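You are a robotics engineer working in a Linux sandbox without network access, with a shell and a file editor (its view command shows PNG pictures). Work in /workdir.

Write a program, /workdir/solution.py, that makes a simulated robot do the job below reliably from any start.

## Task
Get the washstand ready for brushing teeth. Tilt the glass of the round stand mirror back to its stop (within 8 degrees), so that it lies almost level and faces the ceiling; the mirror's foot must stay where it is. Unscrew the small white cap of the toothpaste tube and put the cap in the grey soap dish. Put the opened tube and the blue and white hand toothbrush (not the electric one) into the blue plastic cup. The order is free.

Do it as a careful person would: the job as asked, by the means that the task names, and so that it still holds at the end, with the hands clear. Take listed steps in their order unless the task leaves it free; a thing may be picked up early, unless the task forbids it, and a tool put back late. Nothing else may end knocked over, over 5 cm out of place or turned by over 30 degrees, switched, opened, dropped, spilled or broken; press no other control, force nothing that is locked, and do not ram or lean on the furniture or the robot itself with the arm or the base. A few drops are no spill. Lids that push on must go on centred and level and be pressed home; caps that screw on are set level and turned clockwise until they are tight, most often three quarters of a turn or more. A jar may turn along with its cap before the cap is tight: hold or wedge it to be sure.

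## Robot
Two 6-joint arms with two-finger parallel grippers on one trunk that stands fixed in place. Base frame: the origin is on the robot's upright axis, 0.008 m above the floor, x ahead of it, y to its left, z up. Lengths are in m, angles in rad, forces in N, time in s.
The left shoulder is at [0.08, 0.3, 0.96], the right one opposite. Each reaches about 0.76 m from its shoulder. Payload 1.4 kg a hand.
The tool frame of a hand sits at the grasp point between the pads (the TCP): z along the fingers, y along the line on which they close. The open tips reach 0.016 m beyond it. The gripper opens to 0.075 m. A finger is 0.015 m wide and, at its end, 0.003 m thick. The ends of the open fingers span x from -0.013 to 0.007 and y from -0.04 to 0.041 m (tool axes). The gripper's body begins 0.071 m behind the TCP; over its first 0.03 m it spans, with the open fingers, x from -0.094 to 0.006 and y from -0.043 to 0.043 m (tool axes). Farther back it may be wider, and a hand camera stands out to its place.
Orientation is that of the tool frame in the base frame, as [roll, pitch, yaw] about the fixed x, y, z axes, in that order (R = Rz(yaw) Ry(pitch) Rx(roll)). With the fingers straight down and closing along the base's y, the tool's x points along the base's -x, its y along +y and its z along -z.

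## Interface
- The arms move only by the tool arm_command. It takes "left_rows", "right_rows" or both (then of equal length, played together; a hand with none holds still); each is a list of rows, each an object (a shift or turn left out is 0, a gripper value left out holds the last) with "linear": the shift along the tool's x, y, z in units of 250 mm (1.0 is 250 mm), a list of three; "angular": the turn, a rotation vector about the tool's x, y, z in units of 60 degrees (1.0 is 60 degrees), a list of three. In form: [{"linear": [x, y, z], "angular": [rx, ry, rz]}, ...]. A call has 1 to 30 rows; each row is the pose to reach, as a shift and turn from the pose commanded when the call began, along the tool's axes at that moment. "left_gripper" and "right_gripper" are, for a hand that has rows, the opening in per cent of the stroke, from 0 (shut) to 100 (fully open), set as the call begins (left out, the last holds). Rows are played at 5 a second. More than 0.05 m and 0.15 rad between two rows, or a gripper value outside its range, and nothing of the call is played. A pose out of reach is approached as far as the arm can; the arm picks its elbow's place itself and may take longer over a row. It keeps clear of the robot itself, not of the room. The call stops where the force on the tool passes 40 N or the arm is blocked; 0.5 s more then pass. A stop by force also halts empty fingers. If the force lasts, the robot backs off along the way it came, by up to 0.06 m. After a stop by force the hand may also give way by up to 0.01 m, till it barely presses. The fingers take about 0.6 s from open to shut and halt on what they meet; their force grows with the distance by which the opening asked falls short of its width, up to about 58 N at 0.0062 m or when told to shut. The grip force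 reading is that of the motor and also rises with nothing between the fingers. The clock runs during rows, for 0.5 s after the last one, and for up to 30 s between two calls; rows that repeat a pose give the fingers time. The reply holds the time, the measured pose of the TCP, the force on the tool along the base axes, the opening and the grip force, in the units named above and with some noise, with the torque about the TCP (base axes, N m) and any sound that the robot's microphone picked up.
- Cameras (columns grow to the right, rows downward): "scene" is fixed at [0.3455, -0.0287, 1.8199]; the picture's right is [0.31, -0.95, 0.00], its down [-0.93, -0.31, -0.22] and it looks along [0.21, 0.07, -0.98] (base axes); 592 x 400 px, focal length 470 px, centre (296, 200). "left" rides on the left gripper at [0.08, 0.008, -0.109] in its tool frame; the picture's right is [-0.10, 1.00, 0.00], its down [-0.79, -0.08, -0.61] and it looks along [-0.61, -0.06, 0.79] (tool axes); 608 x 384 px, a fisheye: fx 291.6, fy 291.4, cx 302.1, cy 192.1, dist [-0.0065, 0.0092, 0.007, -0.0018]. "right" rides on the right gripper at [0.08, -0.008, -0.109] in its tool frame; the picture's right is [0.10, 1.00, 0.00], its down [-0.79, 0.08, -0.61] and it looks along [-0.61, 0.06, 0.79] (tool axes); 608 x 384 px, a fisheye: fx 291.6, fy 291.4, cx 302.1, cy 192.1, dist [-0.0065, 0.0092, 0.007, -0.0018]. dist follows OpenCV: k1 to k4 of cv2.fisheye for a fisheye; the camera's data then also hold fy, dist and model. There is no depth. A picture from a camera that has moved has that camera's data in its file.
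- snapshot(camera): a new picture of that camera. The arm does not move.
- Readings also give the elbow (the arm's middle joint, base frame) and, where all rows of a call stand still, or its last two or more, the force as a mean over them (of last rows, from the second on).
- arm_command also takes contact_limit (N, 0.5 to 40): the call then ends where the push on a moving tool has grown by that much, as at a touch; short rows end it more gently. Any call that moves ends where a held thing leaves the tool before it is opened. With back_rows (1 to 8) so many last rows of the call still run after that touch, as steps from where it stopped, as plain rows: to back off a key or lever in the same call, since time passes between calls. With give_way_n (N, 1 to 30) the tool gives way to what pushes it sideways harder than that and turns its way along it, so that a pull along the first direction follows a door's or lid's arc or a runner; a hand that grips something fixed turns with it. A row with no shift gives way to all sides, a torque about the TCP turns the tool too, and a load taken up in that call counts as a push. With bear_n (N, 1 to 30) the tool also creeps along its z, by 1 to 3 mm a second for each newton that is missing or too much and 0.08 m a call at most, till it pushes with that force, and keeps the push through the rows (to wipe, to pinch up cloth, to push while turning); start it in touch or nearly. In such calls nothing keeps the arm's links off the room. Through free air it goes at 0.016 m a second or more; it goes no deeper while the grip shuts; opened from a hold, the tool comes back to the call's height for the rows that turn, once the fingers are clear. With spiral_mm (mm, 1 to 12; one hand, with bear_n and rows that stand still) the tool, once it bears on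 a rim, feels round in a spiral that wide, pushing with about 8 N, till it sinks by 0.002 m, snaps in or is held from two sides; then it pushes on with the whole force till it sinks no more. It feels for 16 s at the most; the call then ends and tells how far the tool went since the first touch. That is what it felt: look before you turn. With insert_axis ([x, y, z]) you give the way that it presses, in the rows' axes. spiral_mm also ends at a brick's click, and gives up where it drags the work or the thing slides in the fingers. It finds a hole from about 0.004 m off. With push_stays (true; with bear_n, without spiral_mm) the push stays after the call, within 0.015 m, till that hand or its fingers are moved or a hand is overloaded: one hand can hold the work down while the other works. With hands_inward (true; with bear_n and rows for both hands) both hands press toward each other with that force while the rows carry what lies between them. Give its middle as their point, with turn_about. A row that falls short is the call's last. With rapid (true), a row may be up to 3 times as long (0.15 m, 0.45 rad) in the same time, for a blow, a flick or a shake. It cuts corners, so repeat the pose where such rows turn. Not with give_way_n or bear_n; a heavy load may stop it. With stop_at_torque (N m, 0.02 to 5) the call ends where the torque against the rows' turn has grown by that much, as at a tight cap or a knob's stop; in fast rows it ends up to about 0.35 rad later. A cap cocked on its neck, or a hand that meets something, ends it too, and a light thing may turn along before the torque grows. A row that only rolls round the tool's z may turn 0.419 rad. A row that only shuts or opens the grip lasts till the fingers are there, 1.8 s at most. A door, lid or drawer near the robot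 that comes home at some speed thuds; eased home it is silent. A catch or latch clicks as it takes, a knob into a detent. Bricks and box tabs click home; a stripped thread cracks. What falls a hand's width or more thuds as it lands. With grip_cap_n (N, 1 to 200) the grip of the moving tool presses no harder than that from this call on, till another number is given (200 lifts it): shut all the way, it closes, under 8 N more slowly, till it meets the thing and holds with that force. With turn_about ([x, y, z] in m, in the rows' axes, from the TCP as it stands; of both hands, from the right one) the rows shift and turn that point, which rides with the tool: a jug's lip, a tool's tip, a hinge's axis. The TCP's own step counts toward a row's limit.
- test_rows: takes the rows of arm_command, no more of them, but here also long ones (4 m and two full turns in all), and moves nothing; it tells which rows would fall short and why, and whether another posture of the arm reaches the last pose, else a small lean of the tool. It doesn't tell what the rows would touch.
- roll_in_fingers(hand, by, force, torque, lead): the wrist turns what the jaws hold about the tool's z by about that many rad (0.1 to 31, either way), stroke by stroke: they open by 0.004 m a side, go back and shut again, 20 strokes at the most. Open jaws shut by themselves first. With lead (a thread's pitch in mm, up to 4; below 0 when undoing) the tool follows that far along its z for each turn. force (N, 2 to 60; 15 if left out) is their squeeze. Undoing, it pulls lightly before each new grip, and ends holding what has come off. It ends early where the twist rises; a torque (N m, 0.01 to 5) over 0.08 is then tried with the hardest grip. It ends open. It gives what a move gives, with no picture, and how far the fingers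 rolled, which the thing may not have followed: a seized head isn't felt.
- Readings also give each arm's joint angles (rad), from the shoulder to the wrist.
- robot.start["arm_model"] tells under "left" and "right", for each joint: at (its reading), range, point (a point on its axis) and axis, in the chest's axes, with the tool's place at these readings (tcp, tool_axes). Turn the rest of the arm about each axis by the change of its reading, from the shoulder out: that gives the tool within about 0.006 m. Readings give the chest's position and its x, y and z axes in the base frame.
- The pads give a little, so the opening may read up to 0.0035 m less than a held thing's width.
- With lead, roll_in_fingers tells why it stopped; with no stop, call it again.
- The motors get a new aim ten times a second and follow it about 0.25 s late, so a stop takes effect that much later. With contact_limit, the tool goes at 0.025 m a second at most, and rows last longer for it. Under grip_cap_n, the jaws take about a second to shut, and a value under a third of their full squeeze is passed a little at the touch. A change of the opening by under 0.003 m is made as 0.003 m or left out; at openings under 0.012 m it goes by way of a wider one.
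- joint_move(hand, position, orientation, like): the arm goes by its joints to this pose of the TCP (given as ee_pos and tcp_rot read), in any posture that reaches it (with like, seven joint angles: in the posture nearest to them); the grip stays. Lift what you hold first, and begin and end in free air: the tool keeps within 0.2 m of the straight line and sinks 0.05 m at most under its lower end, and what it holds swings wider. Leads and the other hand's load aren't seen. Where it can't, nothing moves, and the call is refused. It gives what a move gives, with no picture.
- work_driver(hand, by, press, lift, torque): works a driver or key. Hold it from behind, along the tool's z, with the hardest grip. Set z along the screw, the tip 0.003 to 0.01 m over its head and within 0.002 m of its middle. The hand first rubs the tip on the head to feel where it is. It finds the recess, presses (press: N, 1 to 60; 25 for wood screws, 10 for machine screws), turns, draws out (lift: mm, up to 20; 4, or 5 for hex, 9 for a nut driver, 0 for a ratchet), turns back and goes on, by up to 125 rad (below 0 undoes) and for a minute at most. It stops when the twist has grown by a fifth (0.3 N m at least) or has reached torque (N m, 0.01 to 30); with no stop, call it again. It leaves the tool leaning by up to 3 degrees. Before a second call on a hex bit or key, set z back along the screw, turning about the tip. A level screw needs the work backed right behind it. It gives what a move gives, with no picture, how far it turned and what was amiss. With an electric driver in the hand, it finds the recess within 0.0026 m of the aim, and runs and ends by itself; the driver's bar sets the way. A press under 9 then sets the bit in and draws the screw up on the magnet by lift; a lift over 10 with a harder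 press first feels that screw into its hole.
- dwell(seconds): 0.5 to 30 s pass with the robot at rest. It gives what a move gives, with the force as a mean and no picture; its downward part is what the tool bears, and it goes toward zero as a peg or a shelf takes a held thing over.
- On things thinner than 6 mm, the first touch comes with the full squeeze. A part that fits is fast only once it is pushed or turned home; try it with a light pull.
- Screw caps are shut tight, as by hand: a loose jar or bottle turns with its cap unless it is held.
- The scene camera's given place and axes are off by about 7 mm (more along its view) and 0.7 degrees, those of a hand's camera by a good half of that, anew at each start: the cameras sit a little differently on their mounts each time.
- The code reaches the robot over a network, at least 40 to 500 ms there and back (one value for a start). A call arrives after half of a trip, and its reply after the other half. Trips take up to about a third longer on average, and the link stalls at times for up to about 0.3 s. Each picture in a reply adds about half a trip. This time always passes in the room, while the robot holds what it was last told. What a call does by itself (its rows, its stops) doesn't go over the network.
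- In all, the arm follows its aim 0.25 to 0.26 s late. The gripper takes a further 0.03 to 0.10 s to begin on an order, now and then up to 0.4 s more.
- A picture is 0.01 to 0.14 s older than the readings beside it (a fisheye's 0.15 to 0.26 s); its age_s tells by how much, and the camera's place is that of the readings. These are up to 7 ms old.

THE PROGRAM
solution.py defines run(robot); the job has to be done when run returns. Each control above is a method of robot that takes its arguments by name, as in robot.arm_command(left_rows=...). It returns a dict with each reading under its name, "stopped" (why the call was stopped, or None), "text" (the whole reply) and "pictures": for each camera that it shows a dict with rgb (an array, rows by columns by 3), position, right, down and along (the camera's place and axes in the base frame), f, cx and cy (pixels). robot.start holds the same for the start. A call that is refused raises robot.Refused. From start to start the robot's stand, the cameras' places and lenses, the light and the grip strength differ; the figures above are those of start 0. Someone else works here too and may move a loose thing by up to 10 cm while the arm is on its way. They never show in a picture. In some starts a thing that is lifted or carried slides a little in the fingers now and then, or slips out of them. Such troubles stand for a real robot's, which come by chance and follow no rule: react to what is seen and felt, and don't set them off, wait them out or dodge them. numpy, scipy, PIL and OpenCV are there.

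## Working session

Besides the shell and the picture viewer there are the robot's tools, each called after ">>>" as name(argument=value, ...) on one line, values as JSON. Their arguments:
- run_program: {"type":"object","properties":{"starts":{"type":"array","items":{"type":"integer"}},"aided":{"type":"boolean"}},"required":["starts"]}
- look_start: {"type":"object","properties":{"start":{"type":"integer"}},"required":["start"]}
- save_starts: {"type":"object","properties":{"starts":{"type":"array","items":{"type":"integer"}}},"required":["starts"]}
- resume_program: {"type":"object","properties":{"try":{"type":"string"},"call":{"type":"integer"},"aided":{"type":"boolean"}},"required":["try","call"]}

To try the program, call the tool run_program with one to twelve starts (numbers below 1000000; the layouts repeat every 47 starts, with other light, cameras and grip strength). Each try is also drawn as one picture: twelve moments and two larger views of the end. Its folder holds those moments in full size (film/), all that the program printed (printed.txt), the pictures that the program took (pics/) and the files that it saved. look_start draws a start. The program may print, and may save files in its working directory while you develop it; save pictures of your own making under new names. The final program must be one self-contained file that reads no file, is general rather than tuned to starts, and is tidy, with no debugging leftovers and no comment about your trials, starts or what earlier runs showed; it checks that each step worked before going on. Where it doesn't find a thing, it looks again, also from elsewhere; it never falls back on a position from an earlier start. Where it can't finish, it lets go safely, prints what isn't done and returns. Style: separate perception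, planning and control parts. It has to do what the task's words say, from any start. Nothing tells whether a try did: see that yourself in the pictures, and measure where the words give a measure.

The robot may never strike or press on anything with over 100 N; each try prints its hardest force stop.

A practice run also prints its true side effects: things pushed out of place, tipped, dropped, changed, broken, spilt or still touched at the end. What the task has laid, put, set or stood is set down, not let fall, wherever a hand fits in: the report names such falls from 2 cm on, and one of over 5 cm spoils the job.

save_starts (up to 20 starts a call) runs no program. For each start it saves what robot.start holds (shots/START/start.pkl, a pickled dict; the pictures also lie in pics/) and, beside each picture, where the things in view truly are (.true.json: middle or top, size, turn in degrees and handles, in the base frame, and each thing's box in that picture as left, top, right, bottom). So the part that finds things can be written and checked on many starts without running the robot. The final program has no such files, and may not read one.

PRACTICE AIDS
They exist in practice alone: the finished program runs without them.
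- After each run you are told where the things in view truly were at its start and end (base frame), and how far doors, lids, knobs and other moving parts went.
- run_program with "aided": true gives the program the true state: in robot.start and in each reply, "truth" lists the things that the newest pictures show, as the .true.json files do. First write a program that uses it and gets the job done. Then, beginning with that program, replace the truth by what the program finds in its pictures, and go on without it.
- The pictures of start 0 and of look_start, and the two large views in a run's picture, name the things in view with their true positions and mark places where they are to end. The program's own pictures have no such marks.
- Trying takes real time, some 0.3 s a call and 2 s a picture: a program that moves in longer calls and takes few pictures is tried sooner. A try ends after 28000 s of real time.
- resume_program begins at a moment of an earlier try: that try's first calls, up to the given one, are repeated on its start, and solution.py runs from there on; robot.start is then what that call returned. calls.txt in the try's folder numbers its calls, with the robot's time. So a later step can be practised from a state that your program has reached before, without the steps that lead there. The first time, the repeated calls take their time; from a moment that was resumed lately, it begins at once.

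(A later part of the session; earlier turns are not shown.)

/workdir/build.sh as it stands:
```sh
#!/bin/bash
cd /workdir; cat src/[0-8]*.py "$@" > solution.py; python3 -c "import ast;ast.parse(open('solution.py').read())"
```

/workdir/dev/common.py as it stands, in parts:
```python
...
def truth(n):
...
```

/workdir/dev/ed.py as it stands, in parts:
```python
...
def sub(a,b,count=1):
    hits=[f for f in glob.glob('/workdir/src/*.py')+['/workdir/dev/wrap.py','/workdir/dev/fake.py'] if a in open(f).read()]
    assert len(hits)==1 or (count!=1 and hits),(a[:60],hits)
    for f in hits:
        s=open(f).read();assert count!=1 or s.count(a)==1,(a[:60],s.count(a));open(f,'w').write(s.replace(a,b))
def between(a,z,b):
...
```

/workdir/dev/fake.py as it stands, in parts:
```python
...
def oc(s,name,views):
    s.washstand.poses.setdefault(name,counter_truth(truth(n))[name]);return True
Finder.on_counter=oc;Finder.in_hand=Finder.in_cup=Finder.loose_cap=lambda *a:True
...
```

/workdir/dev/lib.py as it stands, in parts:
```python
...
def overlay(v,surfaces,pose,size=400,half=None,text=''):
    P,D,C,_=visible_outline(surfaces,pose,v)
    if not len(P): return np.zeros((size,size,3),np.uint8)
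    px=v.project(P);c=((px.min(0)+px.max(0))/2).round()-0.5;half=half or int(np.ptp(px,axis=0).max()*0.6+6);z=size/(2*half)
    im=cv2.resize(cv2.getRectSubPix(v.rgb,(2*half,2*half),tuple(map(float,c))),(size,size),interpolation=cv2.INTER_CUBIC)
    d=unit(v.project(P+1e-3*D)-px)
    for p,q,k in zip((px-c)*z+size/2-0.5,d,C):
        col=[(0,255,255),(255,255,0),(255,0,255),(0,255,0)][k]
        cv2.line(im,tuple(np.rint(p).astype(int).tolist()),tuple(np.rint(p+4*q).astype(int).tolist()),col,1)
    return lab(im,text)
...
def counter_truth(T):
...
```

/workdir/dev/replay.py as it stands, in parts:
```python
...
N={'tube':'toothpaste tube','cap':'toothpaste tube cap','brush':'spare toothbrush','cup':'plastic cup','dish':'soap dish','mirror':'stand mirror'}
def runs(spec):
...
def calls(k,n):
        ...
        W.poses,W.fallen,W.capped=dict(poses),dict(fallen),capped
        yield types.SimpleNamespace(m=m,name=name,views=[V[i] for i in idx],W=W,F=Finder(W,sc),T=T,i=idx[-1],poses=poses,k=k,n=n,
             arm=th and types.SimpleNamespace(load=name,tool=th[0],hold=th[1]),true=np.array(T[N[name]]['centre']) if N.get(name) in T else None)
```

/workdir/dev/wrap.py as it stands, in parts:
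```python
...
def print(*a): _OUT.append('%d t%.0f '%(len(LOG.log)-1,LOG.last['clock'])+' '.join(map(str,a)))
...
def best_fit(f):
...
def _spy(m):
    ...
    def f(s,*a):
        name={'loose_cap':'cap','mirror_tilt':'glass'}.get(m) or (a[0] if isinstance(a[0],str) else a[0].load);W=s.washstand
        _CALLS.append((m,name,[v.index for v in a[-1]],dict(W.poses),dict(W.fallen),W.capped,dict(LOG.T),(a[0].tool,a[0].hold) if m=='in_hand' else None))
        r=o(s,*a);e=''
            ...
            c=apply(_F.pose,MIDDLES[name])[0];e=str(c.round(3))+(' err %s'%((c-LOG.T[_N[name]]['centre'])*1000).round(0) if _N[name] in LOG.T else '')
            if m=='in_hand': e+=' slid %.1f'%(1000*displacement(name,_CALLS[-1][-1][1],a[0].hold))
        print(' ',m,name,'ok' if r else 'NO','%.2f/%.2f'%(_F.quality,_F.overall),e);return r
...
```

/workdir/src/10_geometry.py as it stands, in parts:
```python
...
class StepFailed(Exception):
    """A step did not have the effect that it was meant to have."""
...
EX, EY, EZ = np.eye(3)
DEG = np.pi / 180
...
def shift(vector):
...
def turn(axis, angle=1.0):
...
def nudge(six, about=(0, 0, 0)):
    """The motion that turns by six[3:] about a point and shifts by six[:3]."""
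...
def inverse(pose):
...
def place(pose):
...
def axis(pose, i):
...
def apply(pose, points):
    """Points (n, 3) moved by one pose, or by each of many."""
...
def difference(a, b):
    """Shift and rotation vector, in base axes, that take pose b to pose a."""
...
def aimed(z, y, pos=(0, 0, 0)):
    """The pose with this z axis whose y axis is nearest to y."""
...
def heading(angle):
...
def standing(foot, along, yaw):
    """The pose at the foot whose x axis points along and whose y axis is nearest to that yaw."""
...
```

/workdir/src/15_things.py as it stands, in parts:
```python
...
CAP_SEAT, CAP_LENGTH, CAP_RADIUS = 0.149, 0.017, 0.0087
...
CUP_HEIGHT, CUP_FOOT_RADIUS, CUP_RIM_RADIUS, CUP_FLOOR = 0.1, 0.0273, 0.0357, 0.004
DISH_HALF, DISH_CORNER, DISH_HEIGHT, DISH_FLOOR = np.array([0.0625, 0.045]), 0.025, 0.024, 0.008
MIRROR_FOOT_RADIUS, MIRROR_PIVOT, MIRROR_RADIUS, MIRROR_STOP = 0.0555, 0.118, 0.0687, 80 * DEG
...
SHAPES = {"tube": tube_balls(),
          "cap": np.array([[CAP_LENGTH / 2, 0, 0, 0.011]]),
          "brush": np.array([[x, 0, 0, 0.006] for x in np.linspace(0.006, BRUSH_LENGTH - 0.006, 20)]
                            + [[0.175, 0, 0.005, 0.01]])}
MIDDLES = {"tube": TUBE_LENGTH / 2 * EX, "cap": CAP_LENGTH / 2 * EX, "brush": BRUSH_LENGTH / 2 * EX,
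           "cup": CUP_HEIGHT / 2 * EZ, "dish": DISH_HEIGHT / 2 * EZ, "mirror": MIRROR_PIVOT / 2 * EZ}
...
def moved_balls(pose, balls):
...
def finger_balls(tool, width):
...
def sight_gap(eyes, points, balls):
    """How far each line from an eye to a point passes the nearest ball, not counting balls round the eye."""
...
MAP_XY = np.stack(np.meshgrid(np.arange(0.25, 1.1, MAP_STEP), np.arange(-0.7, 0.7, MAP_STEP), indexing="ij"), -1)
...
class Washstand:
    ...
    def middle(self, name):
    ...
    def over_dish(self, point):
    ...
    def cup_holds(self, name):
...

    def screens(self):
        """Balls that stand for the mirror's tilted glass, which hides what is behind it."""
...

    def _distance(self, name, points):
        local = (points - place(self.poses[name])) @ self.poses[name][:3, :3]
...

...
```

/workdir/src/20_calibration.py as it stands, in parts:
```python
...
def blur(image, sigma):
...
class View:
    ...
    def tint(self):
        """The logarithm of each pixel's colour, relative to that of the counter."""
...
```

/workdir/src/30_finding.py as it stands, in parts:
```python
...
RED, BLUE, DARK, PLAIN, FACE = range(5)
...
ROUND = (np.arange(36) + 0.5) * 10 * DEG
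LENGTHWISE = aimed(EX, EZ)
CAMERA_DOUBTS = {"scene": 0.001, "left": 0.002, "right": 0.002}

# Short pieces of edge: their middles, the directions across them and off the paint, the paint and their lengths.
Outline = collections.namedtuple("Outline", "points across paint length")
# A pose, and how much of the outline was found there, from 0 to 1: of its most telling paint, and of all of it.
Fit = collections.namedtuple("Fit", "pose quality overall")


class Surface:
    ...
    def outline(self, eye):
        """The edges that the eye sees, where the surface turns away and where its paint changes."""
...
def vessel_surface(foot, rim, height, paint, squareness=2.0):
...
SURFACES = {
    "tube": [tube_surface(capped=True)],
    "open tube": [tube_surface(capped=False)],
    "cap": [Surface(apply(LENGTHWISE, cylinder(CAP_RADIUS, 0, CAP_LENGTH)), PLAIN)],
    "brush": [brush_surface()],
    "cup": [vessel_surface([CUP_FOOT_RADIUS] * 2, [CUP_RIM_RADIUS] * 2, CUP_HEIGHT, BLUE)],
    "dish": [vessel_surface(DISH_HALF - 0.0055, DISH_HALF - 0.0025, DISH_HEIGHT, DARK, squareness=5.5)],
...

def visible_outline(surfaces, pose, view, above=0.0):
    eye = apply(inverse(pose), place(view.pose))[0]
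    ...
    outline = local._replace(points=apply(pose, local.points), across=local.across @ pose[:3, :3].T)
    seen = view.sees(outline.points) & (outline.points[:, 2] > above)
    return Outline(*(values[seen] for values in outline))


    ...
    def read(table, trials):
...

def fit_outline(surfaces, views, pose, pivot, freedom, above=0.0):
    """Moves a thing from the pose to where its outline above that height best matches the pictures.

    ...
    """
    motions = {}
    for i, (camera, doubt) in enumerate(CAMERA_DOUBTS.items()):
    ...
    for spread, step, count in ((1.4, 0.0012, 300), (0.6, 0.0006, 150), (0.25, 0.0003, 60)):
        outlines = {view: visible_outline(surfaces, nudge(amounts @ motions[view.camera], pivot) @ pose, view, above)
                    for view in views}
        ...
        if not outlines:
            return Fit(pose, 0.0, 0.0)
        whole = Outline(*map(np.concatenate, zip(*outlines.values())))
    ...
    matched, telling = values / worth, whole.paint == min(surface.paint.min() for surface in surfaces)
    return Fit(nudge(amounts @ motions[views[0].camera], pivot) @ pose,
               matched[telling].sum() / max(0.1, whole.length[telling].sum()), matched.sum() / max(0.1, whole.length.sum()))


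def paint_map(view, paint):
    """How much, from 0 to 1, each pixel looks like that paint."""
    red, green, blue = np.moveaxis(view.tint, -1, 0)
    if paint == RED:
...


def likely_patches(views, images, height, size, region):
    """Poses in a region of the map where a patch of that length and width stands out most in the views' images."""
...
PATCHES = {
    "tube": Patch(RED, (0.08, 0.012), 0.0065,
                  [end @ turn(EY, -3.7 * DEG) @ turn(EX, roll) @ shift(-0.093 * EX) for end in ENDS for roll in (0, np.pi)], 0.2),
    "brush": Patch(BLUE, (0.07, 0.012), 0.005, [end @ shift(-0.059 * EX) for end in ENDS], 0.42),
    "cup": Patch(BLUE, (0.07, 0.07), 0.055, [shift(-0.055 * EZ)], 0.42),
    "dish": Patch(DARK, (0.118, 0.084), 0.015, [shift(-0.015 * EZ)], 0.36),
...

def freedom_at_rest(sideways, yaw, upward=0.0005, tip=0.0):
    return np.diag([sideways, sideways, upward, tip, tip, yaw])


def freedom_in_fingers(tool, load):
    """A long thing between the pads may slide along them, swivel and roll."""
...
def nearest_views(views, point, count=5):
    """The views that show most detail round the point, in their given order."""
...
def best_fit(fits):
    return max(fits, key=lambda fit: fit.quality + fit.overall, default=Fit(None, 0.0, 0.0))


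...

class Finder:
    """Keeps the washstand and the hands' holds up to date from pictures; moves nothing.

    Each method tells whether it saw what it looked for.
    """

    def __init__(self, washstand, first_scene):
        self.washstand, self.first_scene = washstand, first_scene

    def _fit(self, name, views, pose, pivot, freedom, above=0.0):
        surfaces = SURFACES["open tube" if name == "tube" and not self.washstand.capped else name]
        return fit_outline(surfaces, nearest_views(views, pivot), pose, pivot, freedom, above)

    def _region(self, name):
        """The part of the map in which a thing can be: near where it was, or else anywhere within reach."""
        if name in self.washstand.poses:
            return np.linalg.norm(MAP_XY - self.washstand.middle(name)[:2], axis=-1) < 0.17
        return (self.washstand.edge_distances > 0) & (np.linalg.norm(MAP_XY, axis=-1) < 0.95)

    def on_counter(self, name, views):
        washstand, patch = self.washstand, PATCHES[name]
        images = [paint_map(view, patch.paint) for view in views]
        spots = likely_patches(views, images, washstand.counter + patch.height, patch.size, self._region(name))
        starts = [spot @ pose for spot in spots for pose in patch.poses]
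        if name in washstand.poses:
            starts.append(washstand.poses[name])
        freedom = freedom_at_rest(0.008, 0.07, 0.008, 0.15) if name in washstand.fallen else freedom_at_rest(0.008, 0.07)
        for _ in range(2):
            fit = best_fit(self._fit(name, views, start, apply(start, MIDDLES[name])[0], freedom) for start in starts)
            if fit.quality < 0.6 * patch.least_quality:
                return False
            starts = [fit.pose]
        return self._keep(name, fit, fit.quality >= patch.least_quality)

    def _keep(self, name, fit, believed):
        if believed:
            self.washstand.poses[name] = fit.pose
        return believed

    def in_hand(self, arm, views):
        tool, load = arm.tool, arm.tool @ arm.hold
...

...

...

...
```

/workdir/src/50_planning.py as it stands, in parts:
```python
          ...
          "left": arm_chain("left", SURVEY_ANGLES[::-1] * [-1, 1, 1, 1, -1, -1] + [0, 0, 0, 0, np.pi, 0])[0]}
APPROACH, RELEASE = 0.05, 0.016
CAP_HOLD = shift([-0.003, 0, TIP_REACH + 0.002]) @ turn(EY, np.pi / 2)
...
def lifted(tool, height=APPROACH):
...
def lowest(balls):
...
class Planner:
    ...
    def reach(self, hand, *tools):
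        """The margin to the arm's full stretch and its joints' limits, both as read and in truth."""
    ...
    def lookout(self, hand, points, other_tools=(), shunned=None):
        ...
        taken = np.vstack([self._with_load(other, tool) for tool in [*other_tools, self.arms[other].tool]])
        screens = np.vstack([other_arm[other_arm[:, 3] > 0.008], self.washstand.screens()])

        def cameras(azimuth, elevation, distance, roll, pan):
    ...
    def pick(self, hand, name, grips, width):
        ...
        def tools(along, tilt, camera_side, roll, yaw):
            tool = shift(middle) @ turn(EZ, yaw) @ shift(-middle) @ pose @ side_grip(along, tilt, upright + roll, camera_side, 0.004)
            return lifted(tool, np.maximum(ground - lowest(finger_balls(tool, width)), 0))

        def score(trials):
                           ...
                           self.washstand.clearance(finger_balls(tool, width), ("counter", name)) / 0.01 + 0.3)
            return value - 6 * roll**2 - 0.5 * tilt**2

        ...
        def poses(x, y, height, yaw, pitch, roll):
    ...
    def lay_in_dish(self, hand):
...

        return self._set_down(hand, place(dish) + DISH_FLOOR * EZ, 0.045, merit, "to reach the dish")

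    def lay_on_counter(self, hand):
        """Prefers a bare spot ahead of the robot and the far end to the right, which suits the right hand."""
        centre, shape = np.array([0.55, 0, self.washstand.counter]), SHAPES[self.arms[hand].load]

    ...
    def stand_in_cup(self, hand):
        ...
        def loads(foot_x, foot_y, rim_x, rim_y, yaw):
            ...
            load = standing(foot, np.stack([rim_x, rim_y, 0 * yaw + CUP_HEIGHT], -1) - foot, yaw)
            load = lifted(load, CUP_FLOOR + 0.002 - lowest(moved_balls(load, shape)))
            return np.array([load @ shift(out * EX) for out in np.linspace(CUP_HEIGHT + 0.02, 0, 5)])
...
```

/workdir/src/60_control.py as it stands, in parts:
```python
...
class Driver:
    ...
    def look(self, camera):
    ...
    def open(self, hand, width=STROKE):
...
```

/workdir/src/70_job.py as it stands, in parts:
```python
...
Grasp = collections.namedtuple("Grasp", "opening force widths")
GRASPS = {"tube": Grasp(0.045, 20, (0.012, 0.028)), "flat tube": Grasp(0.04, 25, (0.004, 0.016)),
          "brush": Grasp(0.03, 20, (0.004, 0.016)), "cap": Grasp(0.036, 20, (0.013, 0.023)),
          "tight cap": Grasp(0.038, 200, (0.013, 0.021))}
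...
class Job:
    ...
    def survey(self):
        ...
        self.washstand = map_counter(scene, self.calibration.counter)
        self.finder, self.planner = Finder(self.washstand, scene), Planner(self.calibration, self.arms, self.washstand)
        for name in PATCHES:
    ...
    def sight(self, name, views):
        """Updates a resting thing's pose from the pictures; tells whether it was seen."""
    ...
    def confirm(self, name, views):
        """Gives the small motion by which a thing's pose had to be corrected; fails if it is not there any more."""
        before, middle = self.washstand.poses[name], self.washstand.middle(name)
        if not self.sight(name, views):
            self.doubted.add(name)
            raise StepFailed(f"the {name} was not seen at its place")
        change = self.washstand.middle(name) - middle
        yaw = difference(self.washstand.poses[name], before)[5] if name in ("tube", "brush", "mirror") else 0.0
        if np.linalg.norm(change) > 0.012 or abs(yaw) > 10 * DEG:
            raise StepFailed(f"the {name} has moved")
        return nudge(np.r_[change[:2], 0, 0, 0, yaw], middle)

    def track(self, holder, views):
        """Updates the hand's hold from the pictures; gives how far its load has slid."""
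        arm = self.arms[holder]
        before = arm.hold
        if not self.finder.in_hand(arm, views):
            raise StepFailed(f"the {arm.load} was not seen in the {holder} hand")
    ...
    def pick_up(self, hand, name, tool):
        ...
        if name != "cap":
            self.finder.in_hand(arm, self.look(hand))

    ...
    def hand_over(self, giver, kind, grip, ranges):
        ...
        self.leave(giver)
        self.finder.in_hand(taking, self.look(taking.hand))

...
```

View /workdir/pics/z.png

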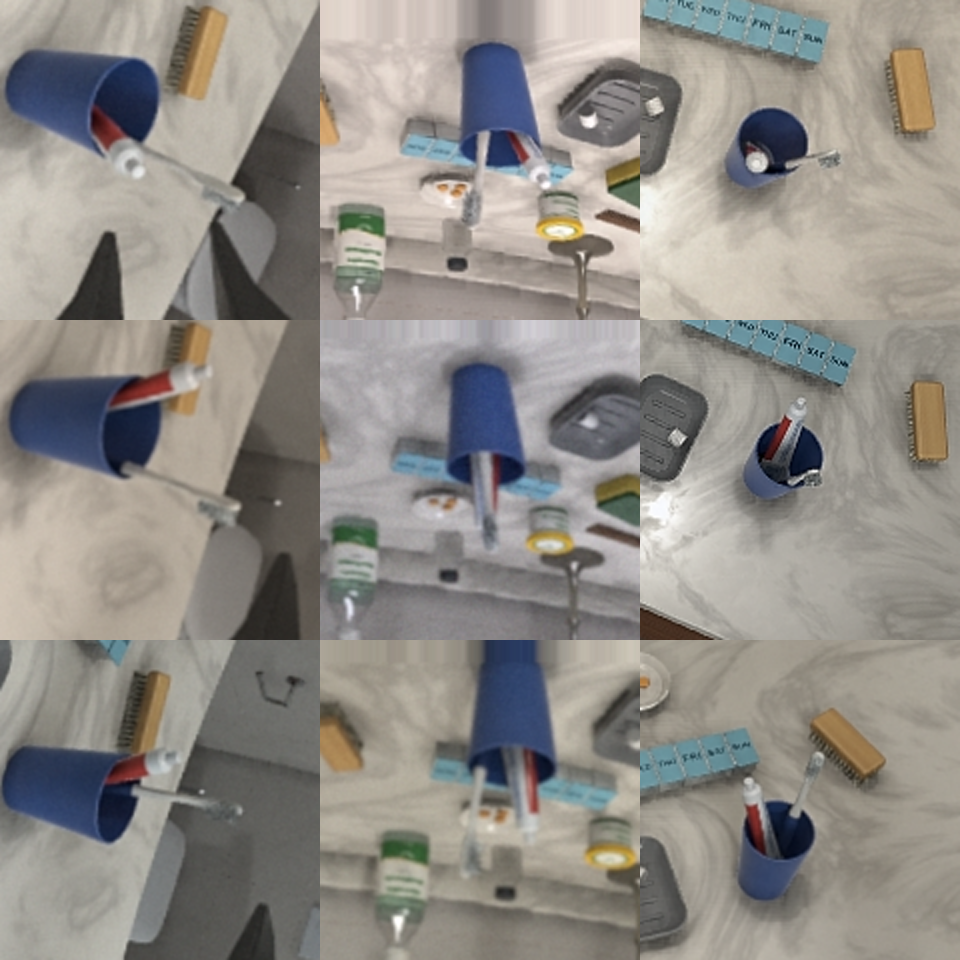

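```bash
cd /workdir/dev && cat > /tmp/e.py <<'E'
import sys;sys.path.insert(0,'/workdir/dev')
from ed import *
sub('''# A pose, and how much of the outline was found there, from 0 to 1: of its most telling paint, and of all of it.
Fit = collections.namedtuple("Fit", "pose quality overall")
''','''# A pose; how much of the outline was found there, from 0 to 1, of its most telling paint and of all of it;
# and the pose as the first view's camera has it, which includes the present error of that camera's arm.
Fit = collections.namedtuple("Fit", "pose quality overall as_seen")
NO_FIT = Fit(None, 0.0, 0.0, None)
''')
sub('def visible_outline(surfaces, pose, view, above=0.0):','def visible_outline(surfaces, pose, view, counts):')
sub('(outline.points[:, 2] > above)','counts(place(view.pose), outline.points)')
between('def fit_outline(','    motions = {}','''def fit_outline(surfaces, views, pose, pivot, freedom, counts):
    """Moves a thing from the pose to where its outline best matches the pictures.

    Each row of freedom is a likely motion about the pivot, as nudge takes it. Each camera may
    still be a little off its place. counts(eye, points) tells which points of the outline to use.
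    """
''')
sub('@ pose, view, above)','@ pose, view, counts)')
sub('return Fit(pose, 0.0, 0.0)','return NO_FIT')
between('    return Fit(nudge(amounts @ motions[views[0]','\n\ndef paint_map','''    return Fit(pose=nudge(amounts[:len(freedom)] @ freedom, pivot) @ pose,
               quality=matched[telling].sum() / max(0.1, whole.length[telling].sum()),
               overall=matched.sum() / max(0.1, whole.length.sum()),
               as_seen=nudge(amounts @ motions[views[0].camera], pivot) @ pose)
''')
sub('default=Fit(None, 0.0, 0.0)','default=NO_FIT')
sub('vessel_surface([CUP_FOOT_RADIUS] * 2, [CUP_RIM_RADIUS] * 2, CUP_HEIGHT, BLUE)','vessel_surface([CUP_FOOT_RADIUS - GLOW] * 2, [CUP_RIM_RADIUS - GLOW] * 2, CUP_HEIGHT - GLOW, BLUE)')
sub('LENGTHWISE = aimed(EX, EZ)\n','LENGTHWISE = aimed(EX, EZ)\nGLOW = 0.001  # by how much the bright counter makes a dark thing look smaller\n')
between('    def screens(self):','    def _distance','''    def screens(self, skip=()):
        """Balls that stand for the cup and the mirror's tilted glass, which hide what is behind them."""
        shapes = {"mirror": np.c_[0.045 * heading(np.arange(6) * np.pi / 3) + MIRROR_PIVOT * EZ, np.full(6, 0.028)],
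                  "cup": np.array([[0, 0, 0.02, 0.03], [0, 0, 0.05, 0.034], [0, 0, 0.08, 0.04]])}
        present = [moved_balls(self.poses[name], shapes[name]) for name in shapes if name in self.poses and name not in skip]
        return np.vstack([np.zeros((0, 4)), *present])

''')
between('class Finder:',None,'''class Finder:
    """Keeps the washstand and the hands' holds up to date from pictures; moves nothing.

    Each method gives a Fit, or None if it did not see what it looked for.
    """

    def __init__(self, washstand, arms, first_scene):
        self.washstand, self.arms, self.first_scene = washstand, arms, first_scene

    def _fit(self, name, views, pose, pivot, freedom, counts=None):
        surfaces = SURFACES["open tube" if name == "tube" and not self.washstand.capped else name]
        loads = [moved_balls(arm.tool @ arm.hold, SHAPES[arm.load]) for arm in self.arms.values() if arm.load not in (None, name)]
        screens = np.vstack([self.washstand.screens(["mirror" if name == "glass" else name]), *loads])
        return fit_outline(surfaces, nearest_views(views, pivot), pose, pivot, freedom,
                           counts or (lambda eye, points: sight_gap(eye, points, screens) > 0))

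    def _region(self, name):
        """The part of the map in which a thing can be: near where it was, or else anywhere within reach."""
        if name in self.washstand.poses:
            return np.linalg.norm(MAP_XY - self.washstand.middle(name)[:2], axis=-1) < 0.17
        return (self.washstand.edge_distances > 0) & (np.linalg.norm(MAP_XY, axis=-1) < 0.95)

    def _keep(self, name, fit, believed):
        if not believed:
            return None
        self.washstand.poses[name] = fit.pose
        return fit

    def on_counter(self, name, views):
        washstand, patch = self.washstand, PATCHES[name]
        images = [paint_map(view, patch.paint) for view in views]
        spots = likely_patches(views, images, washstand.counter + patch.height, patch.size, self._region(name))
        starts = [spot @ pose for spot in spots for pose in patch.poses]
        if name in washstand.poses:
            starts.append(washstand.poses[name])
        freedom = freedom_at_rest(0.008, 0.07, 0.008, 0.15) if name in washstand.fallen else freedom_at_rest(0.008, 0.07)
        for _ in range(2):
            fit = best_fit(self._fit(name, views, start, apply(start, MIDDLES[name])[0], freedom) for start in starts)
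            if fit.quality < 0.6 * patch.least_quality:
                return None
            starts = [fit.pose]
        return self._keep(name, fit, fit.quality >= patch.least_quality)

    def in_hand(self, hand, views):
        arm = self.arms[hand]
        tool, load = arm.tool, arm.tool @ arm.hold
        freedom = freedom_in_fingers(tool, load)
        slides = [np.zeros(6)] + [3 * sign * freedom[i] for i in (0, 2, 3) for sign in (-1, 1)]
        fits = [self._fit(arm.load, views, nudge(slide, place(tool)) @ load, place(tool), freedom) for slide in slides]
        fit = best_fit([fits[0]._replace(overall=fits[0].overall + 0.05)] + fits[1:])
        if fit.quality < PATCHES[arm.load].least_quality:
            return None
        arm.hold = inverse(tool) @ fit.as_seen
        return fit

    def in_cup(self, name, views):
        """Looks for the part of a long thing that stands out of the cup and is not in line with the other one."""
        washstand, other = self.washstand, "tube" if name == "brush" else "brush"
        neighbour = moved_balls(washstand.poses[other], SHAPES[other]) if washstand.cup_holds(other) else np.zeros((0, 4))

        def counts(eye, points):
            return (points[:, 2] > washstand.counter + CUP_HEIGHT) & (sight_gap(eye, 2 * points - eye, neighbour) > 0.003)

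        floor = place(washstand.poses["cup"]) + CUP_FLOOR * EZ
        starts = [standing(floor - 0.012 * heading(way), 0.038 * heading(way) + CUP_HEIGHT * EZ, way + roll)
                  for way in ROUND[::4] for roll in (ROUND[::9] if name == "tube" else [0])]
        if washstand.cup_holds(name):
            starts.append(washstand.poses[name])
        freedom = freedom_at_rest(0.005, 0.25, 0.002, 0.08)
        fits = [self._fit(name, views, start, apply(start, CUP_HEIGHT * EX)[0], freedom, counts) for start in starts]
        fit = best_fit(fits if name == "tube" else [fit._replace(quality=fit.overall) for fit in fits])
        return self._keep(name, fit, fit.overall > 0.45 and fit.quality > 0.2)

    def loose_cap(self, views):
        """Looks for the cap where something small is bright or has changed. Its pose is given as if it lay."""
        washstand, scene = self.washstand, next(view for view in views if view.camera == "scene")
        change = np.abs(blur(scene.tint - self.first_scene.tint, 1.0)).mean(-1)
        clues = [([scene], [np.clip(change / 0.08 - 0.2, 0, 1)]),
                 (views, [np.clip(view.tint.min(-1) / 0.7 + 0.8, 0, 1) for view in views])]
        spots = [place(spot) for clue in clues for spot in
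                 likely_patches(*clue, washstand.counter + CAP_RADIUS, (0.018, 0.018), self._region("cap"))]
        spots = [spot + DISH_FLOOR * EZ * washstand.over_dish(spot) for spot in spots]
        if "cap" in washstand.poses:
            spots.append(washstand.middle("cap"))
        attitudes = [turn(EY, np.pi / 2), *turn(EZ, np.arange(4) * np.pi / 4)]
        fit = best_fit(self._fit("cap", views, shift(spot) @ attitude @ shift(-MIDDLES["cap"]), spot,
                                 freedom_at_rest(0.004, 0.25, 0.001, 0.1)) for spot in spots for attitude in attitudes)
        if fit.quality < 0.5:
            return None
        pose, as_seen = shift(apply(np.array([fit.pose, fit.as_seen]), MIDDLES["cap"])[:, 0] - MIDDLES["cap"])
        return self._keep("cap", fit._replace(pose=pose, as_seen=as_seen), True)

    def mirror_tilt(self, views):
        pivot = self.washstand.poses["mirror"] @ shift(MIRROR_PIVOT * EZ)
        freedom = np.vstack([freedom_at_rest(0.002, 0.02), np.r_[0, 0, 0, 5 * DEG * axis(pivot, 1)]])
        fit = best_fit(self._fit("glass", views, pivot @ turn(EY, tilt), place(pivot), freedom)
                       for tilt in np.linspace(0, MIRROR_STOP, 8))
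        if fit.quality < 0.4:
            return None
        self.washstand.mirror_tilt = np.clip(difference(fit.pose, pivot)[3:] @ axis(pivot, 1), 0, MIRROR_STOP)
        return fit


''')
sub('upward=0.0005','upward=0.0002')
sub('Finder(self.washstand, scene)','Finder(self.washstand, self.arms, scene)')
sub('self.finder.in_hand(arm, views)','self.finder.in_hand(holder, views)')
sub('self.finder.in_hand(arm, self.look(hand))','self.finder.in_hand(hand, self.look(hand))')
sub('self.finder.in_hand(taking, ','self.finder.in_hand(taking.hand, ')
between('        before, middle = self.washstand.poses[name]','    def track','''        before, middle = self.washstand.poses[name], self.washstand.middle(name)
        fit = self.sight(name, views)
        if not fit:
            self.doubted.add(name)
            raise StepFailed(f"the {name} was not seen at its place")
        change = apply(fit.as_seen, MIDDLES[name])[0] - middle
        yaw = difference(fit.pose, before)[5] if name in ("tube", "brush", "mirror") else 0.0
        if np.linalg.norm(change) > 0.015 or abs(yaw) > 10 * DEG:
            raise StepFailed(f"the {name} has moved")
        return nudge(np.r_[change, 0, 0, yaw], middle)

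''')
sub('"""Gives the small motion by which a thing\'s pose had to be corrected; fails if it is not there any more."""','"""Gives the small motion from a thing\'s known pose to where the first view has it; fails if it has gone."""')
sub('''        screens = np.vstack([other_arm[other_arm[:, 3] > 0.008], self.washstand.screens()])
''','''        watched = [name for name in self.washstand.poses if np.linalg.norm((self.washstand.middle(name) - target)[:2]) < 0.03]
        screens = np.vstack([other_arm[other_arm[:, 3] > 0.008], self.washstand.screens(watched)])
''')
sub('''            return lifted(tool, np.maximum(ground - lowest(finger_balls(tool, width)), 0))''','''            tips = np.minimum(lowest(finger_balls(tool, 0.01)), lowest(finger_balls(tool, width)) + 0.002)
            return lifted(tool, np.maximum(ground - tips, 0))''')
sub('6 * roll**2 - 0.5 * tilt**2','25 * roll**2 - 0.5 * tilt**2')
sub('"brush": Grasp(0.03,','"brush": Grasp(0.027,')
sub('place(dish) + DISH_FLOOR * EZ, 0.045','place(dish) + (DISH_FLOOR + HOVER) * EZ, 0.045')
sub('np.array([0.55, 0, self.washstand.counter])','np.array([0.55, 0, self.washstand.counter + HOVER])')
sub('CUP_FLOOR + 0.002 - lowest','CUP_FLOOR + 2 * HOVER - lowest')
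sub('APPROACH, RELEASE = 0.05, 0.016','APPROACH, RELEASE, HOVER = 0.05, 0.016, 0.002')
sub("(a[0] if isinstance(a[0],str) else a[0].load);W=s.washstand","(s.arms[a[0]].load if m=='in_hand' else a[0]);W=s.washstand;A=s.arms[a[0]] if m=='in_hand' else None")
sub("(a[0].tool,a[0].hold) if m=='in_hand' else None))","(a[0] if A else None,{h:(A.load,A.tool,A.hold,A.width) for h,A in s.arms.items()})))")
sub("_CALLS[-1][-1][1],a[0].hold","_CALLS[-1][-1][1][a[0]][2],A.hold")
sub("            if m=='in_hand': e+=","            e+=' off %s'%((place(_F.as_seen)-place(_F.pose))*1000).round(0)\n            if m=='in_hand': e+=")
sub("s.washstand.poses.setdefault(name,counter_truth(truth(n))[name]);return True","P=s.washstand.poses.setdefault(name,counter_truth(truth(n))[name]);return Fit(P,1,1,P)")
E
python3 /tmp/e.py && sed -i 's/visible_outline(surfaces,pose,v)/visible_outline(surfaces,pose,v,lambda e,p:True)/' lib.py && python3 - <<'E'
s=open('/workdir/dev/replay.py').read()
s=s[:s.index('        yield types')]+'''        kw=V[idx[-1]].kw
        if k>8: hand,A=th
        else:
            A={h:(l,kw['tools'][h],H,w) for h,(l,H,w) in kw['loads'].items()};hand=next((h for h in A if A[h][0]==name),None)
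        arms={h:types.SimpleNamespace(load=l,tool=t,hold=H,width=w,hand=h) for h,(l,t,H,w) in A.items()}
        yield types.SimpleNamespace(m=m,name=name,views=[V[i] for i in idx],W=W,F=Finder(W,arms,sc),T=T,i=idx[-1],poses=poses,k=k,n=n,hand=hand,
             true=np.array(T[N[name]]['centre']) if N.get(name) in T else None)
import lib
_bf=lib.best_fit
def _spy(f):
    lib.LAST=_bf(f);return lib.LAST
lib.best_fit=_spy
def redo(c,m=None,name=None):
    m=m or c.m;name=name or c.name;c.W.poses=dict(c.poses);lib.LAST=NO_FIT
    r=getattr(c.F,m)(*{'in_hand':[c.hand],'loose_cap':[],'cap_in_dish':[],'mirror_tilt':[]}.get(m,[name]),c.views);f=r or lib.LAST
    e=(apply(f.pose,MIDDLES[name])[0]-c.T[N[name]]['centre'])*1000 if f.pose is not None and N.get(name) in c.T else np.zeros(3)
    return bool(r),f,e
'''
open('/workdir/dev/replay.py','w').write(s)
E
cat > /tmp/a.py <<'E'
import sys;sys.path.insert(0,'/workdir/dev')
from replay import *
for k,n in runs(sys.argv[1:]):
  for c in calls(k,n):
    T=[]
    if c.m=='in_cup': T=[('in_cup','tube'),('in_cup','brush'),('loose_cap','cap')]
    if c.m in('loose_cap','mirror_tilt'): T=[('in_cup','tube'),('in_cup','brush'),('loose_cap','cap')]
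    for t in T:
        ok,f,e=redo(c,*t);print(n,c.i,c.m,c.name,'|',t,ok,'%.2f/%.2f'%(f.quality,f.overall),e.round(0))
E
python3 /tmp/a.py 8
```

```text
0 41 mirror_tilt glass | ('in_cup', 'tube') False 0.10/0.47 [  58. -226.   70.]
0 41 mirror_tilt glass | ('in_cup', 'brush') False 0.35/0.35 [ 149. -200.   82.]
0 41 mirror_tilt glass | ('loose_cap', 'cap') False 0.48/0.48 [-128.  384.   -2.]
0 145 loose_cap cap | ('in_cup', 'tube') False 0.13/0.29 [105. -77. -30.]
0 145 loose_cap cap | ('in_cup', 'brush') False 0.31/0.31 [ 161. -153.   82.]
0 145 loose_cap cap | ('loose_cap', 'cap') False 0.48/0.48 [-1.  0.  5.]
0 184 in_cup tube | ('in_cup', 'tube') True 0.51/0.66 [2. 2. 0.]
0 184 in_cup tube | ('in_cup', 'brush') False 0.29/0.29 [ 138. -202.   82.]
0 184 in_cup tube | ('loose_cap', 'cap') True 0.72/0.72 [-2.  1.  6.]
0 226 in_cup brush | ('in_cup', 'tube') True 0.30/0.57 [ 5.  0. -3.]
0 226 in_cup brush | ('in_cup', 'brush') True 0.60/0.60 [2. 4. 2.]
0 226 in_cup brush | ('loose_cap', 'cap') True 0.76/0.76 [ 0. -0.  1.]
3 45 mirror_tilt glass | ('in_cup', 'tube') False 0.10/0.44 [  62. -223.   71.]
3 45 mirror_tilt glass | ('in_cup', 'brush') False 0.39/0.39 [ 147. -147.   81.]
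3 45 mirror_tilt glass | ('loose_cap', 'cap') False 0.44/0.44 [-126.  267.   -3.]
3 164 loose_cap cap | ('in_cup', 'tube') False 0.13/0.25 [ 103. -127.   -4.]
3 164 loose_cap cap | ('in_cup', 'brush') False 0.35/0.35 [ 163. -157.   81.]
3 164 loose_cap cap | ('loose_cap', 'cap') False 0.33/0.33 [30. 20.  8.]
3 168 loose_cap cap | ('in_cup', 'tube') False 0.14/0.29 [ 107. -129.   -7.]
3 168 loose_cap cap | ('in_cup', 'brush') False 0.27/0.27 [ 152. -147.   81.]
3 168 loose_cap cap | ('loose_cap', 'cap') True 0.71/0.71 [1. 2. 1.]
3 210 in_cup tube | ('in_cup', 'tube') True 0.54/0.53 [ 1.  3. -0.]
3 210 in_cup tube | ('in_cup', 'brush') False 0.36/0.36 [ 122. -178.   82.]
3 210 in_cup tube | ('loose_cap', 'cap') True 0.69/0.69 [-0.  2.  0.]
3 281 in_cup brush | ('in_cup', 'tube') True 0.63/0.61 [ 0.  2. -2.]
3 281 in_cup brush | ('in_cup', 'brush') True 0.51/0.51 [7. 1. 1.]
3 281 in_cup brush | ('loose_cap', 'cap') True 0.71/0.71 [1. 1. 0.]
5 45 mirror_tilt glass | ('in_cup', 'tube') False 0.14/0.36 [  51. -231.   70.]
5 45 mirror_tilt glass | ('in_cup', 'brush') False 0.36/0.36 [ 158. -168.   82.]
5 45 mirror_tilt glass | ('loose_cap', 'cap') False 0.44/0.44 [-112.  279.   -1.]
5 152 loose_cap cap | ('in_cup', 'tube') False 0.17/0.21 [  78. -137.  -27.]
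5 152 loose_cap cap | ('in_cup', 'brush') False 0.31/0.31 [ 112. -180.   82.]
5 152 loose_cap cap | ('loose_cap', 'cap') True 0.67/0.67 [1. 2. 0.]
5 198 in_cup tube | ('in_cup', 'tube') True 0.63/0.60 [-5.  4.  2.]
5 198 in_cup tube | ('in_cup', 'brush') False 0.33/0.33 [ 112. -182.   84.]
5 198 in_cup tube | ('loose_cap', 'cap') True 0.71/0.71 [2. 2. 1.]
5 306 in_cup brush | ('in_cup', 'tube') True 0.63/0.57 [-4.  2.  1.]
5 306 in_cup brush | ('in_cup', 'brush') True 0.55/0.55 [ 2. -0.  2.]
5 306 in_cup brush | ('loose_cap', 'cap') True 0.73/0.73 [ 0. -0. -0.]
```

```bash
cd /workdir && ./build.sh dev/wrap.py && pkill -f fake.py; grep -c ready /tmp/fake_all.txt; grep Setb /tmp/fake_all.txt; cd dev; python3 fake.py 0
```

```text
17
3 Setback: no way was found for the right hand to pick up the brush
0 The washstand is ready.
   clock 268 calls 99 pics 77 cpu 64
```

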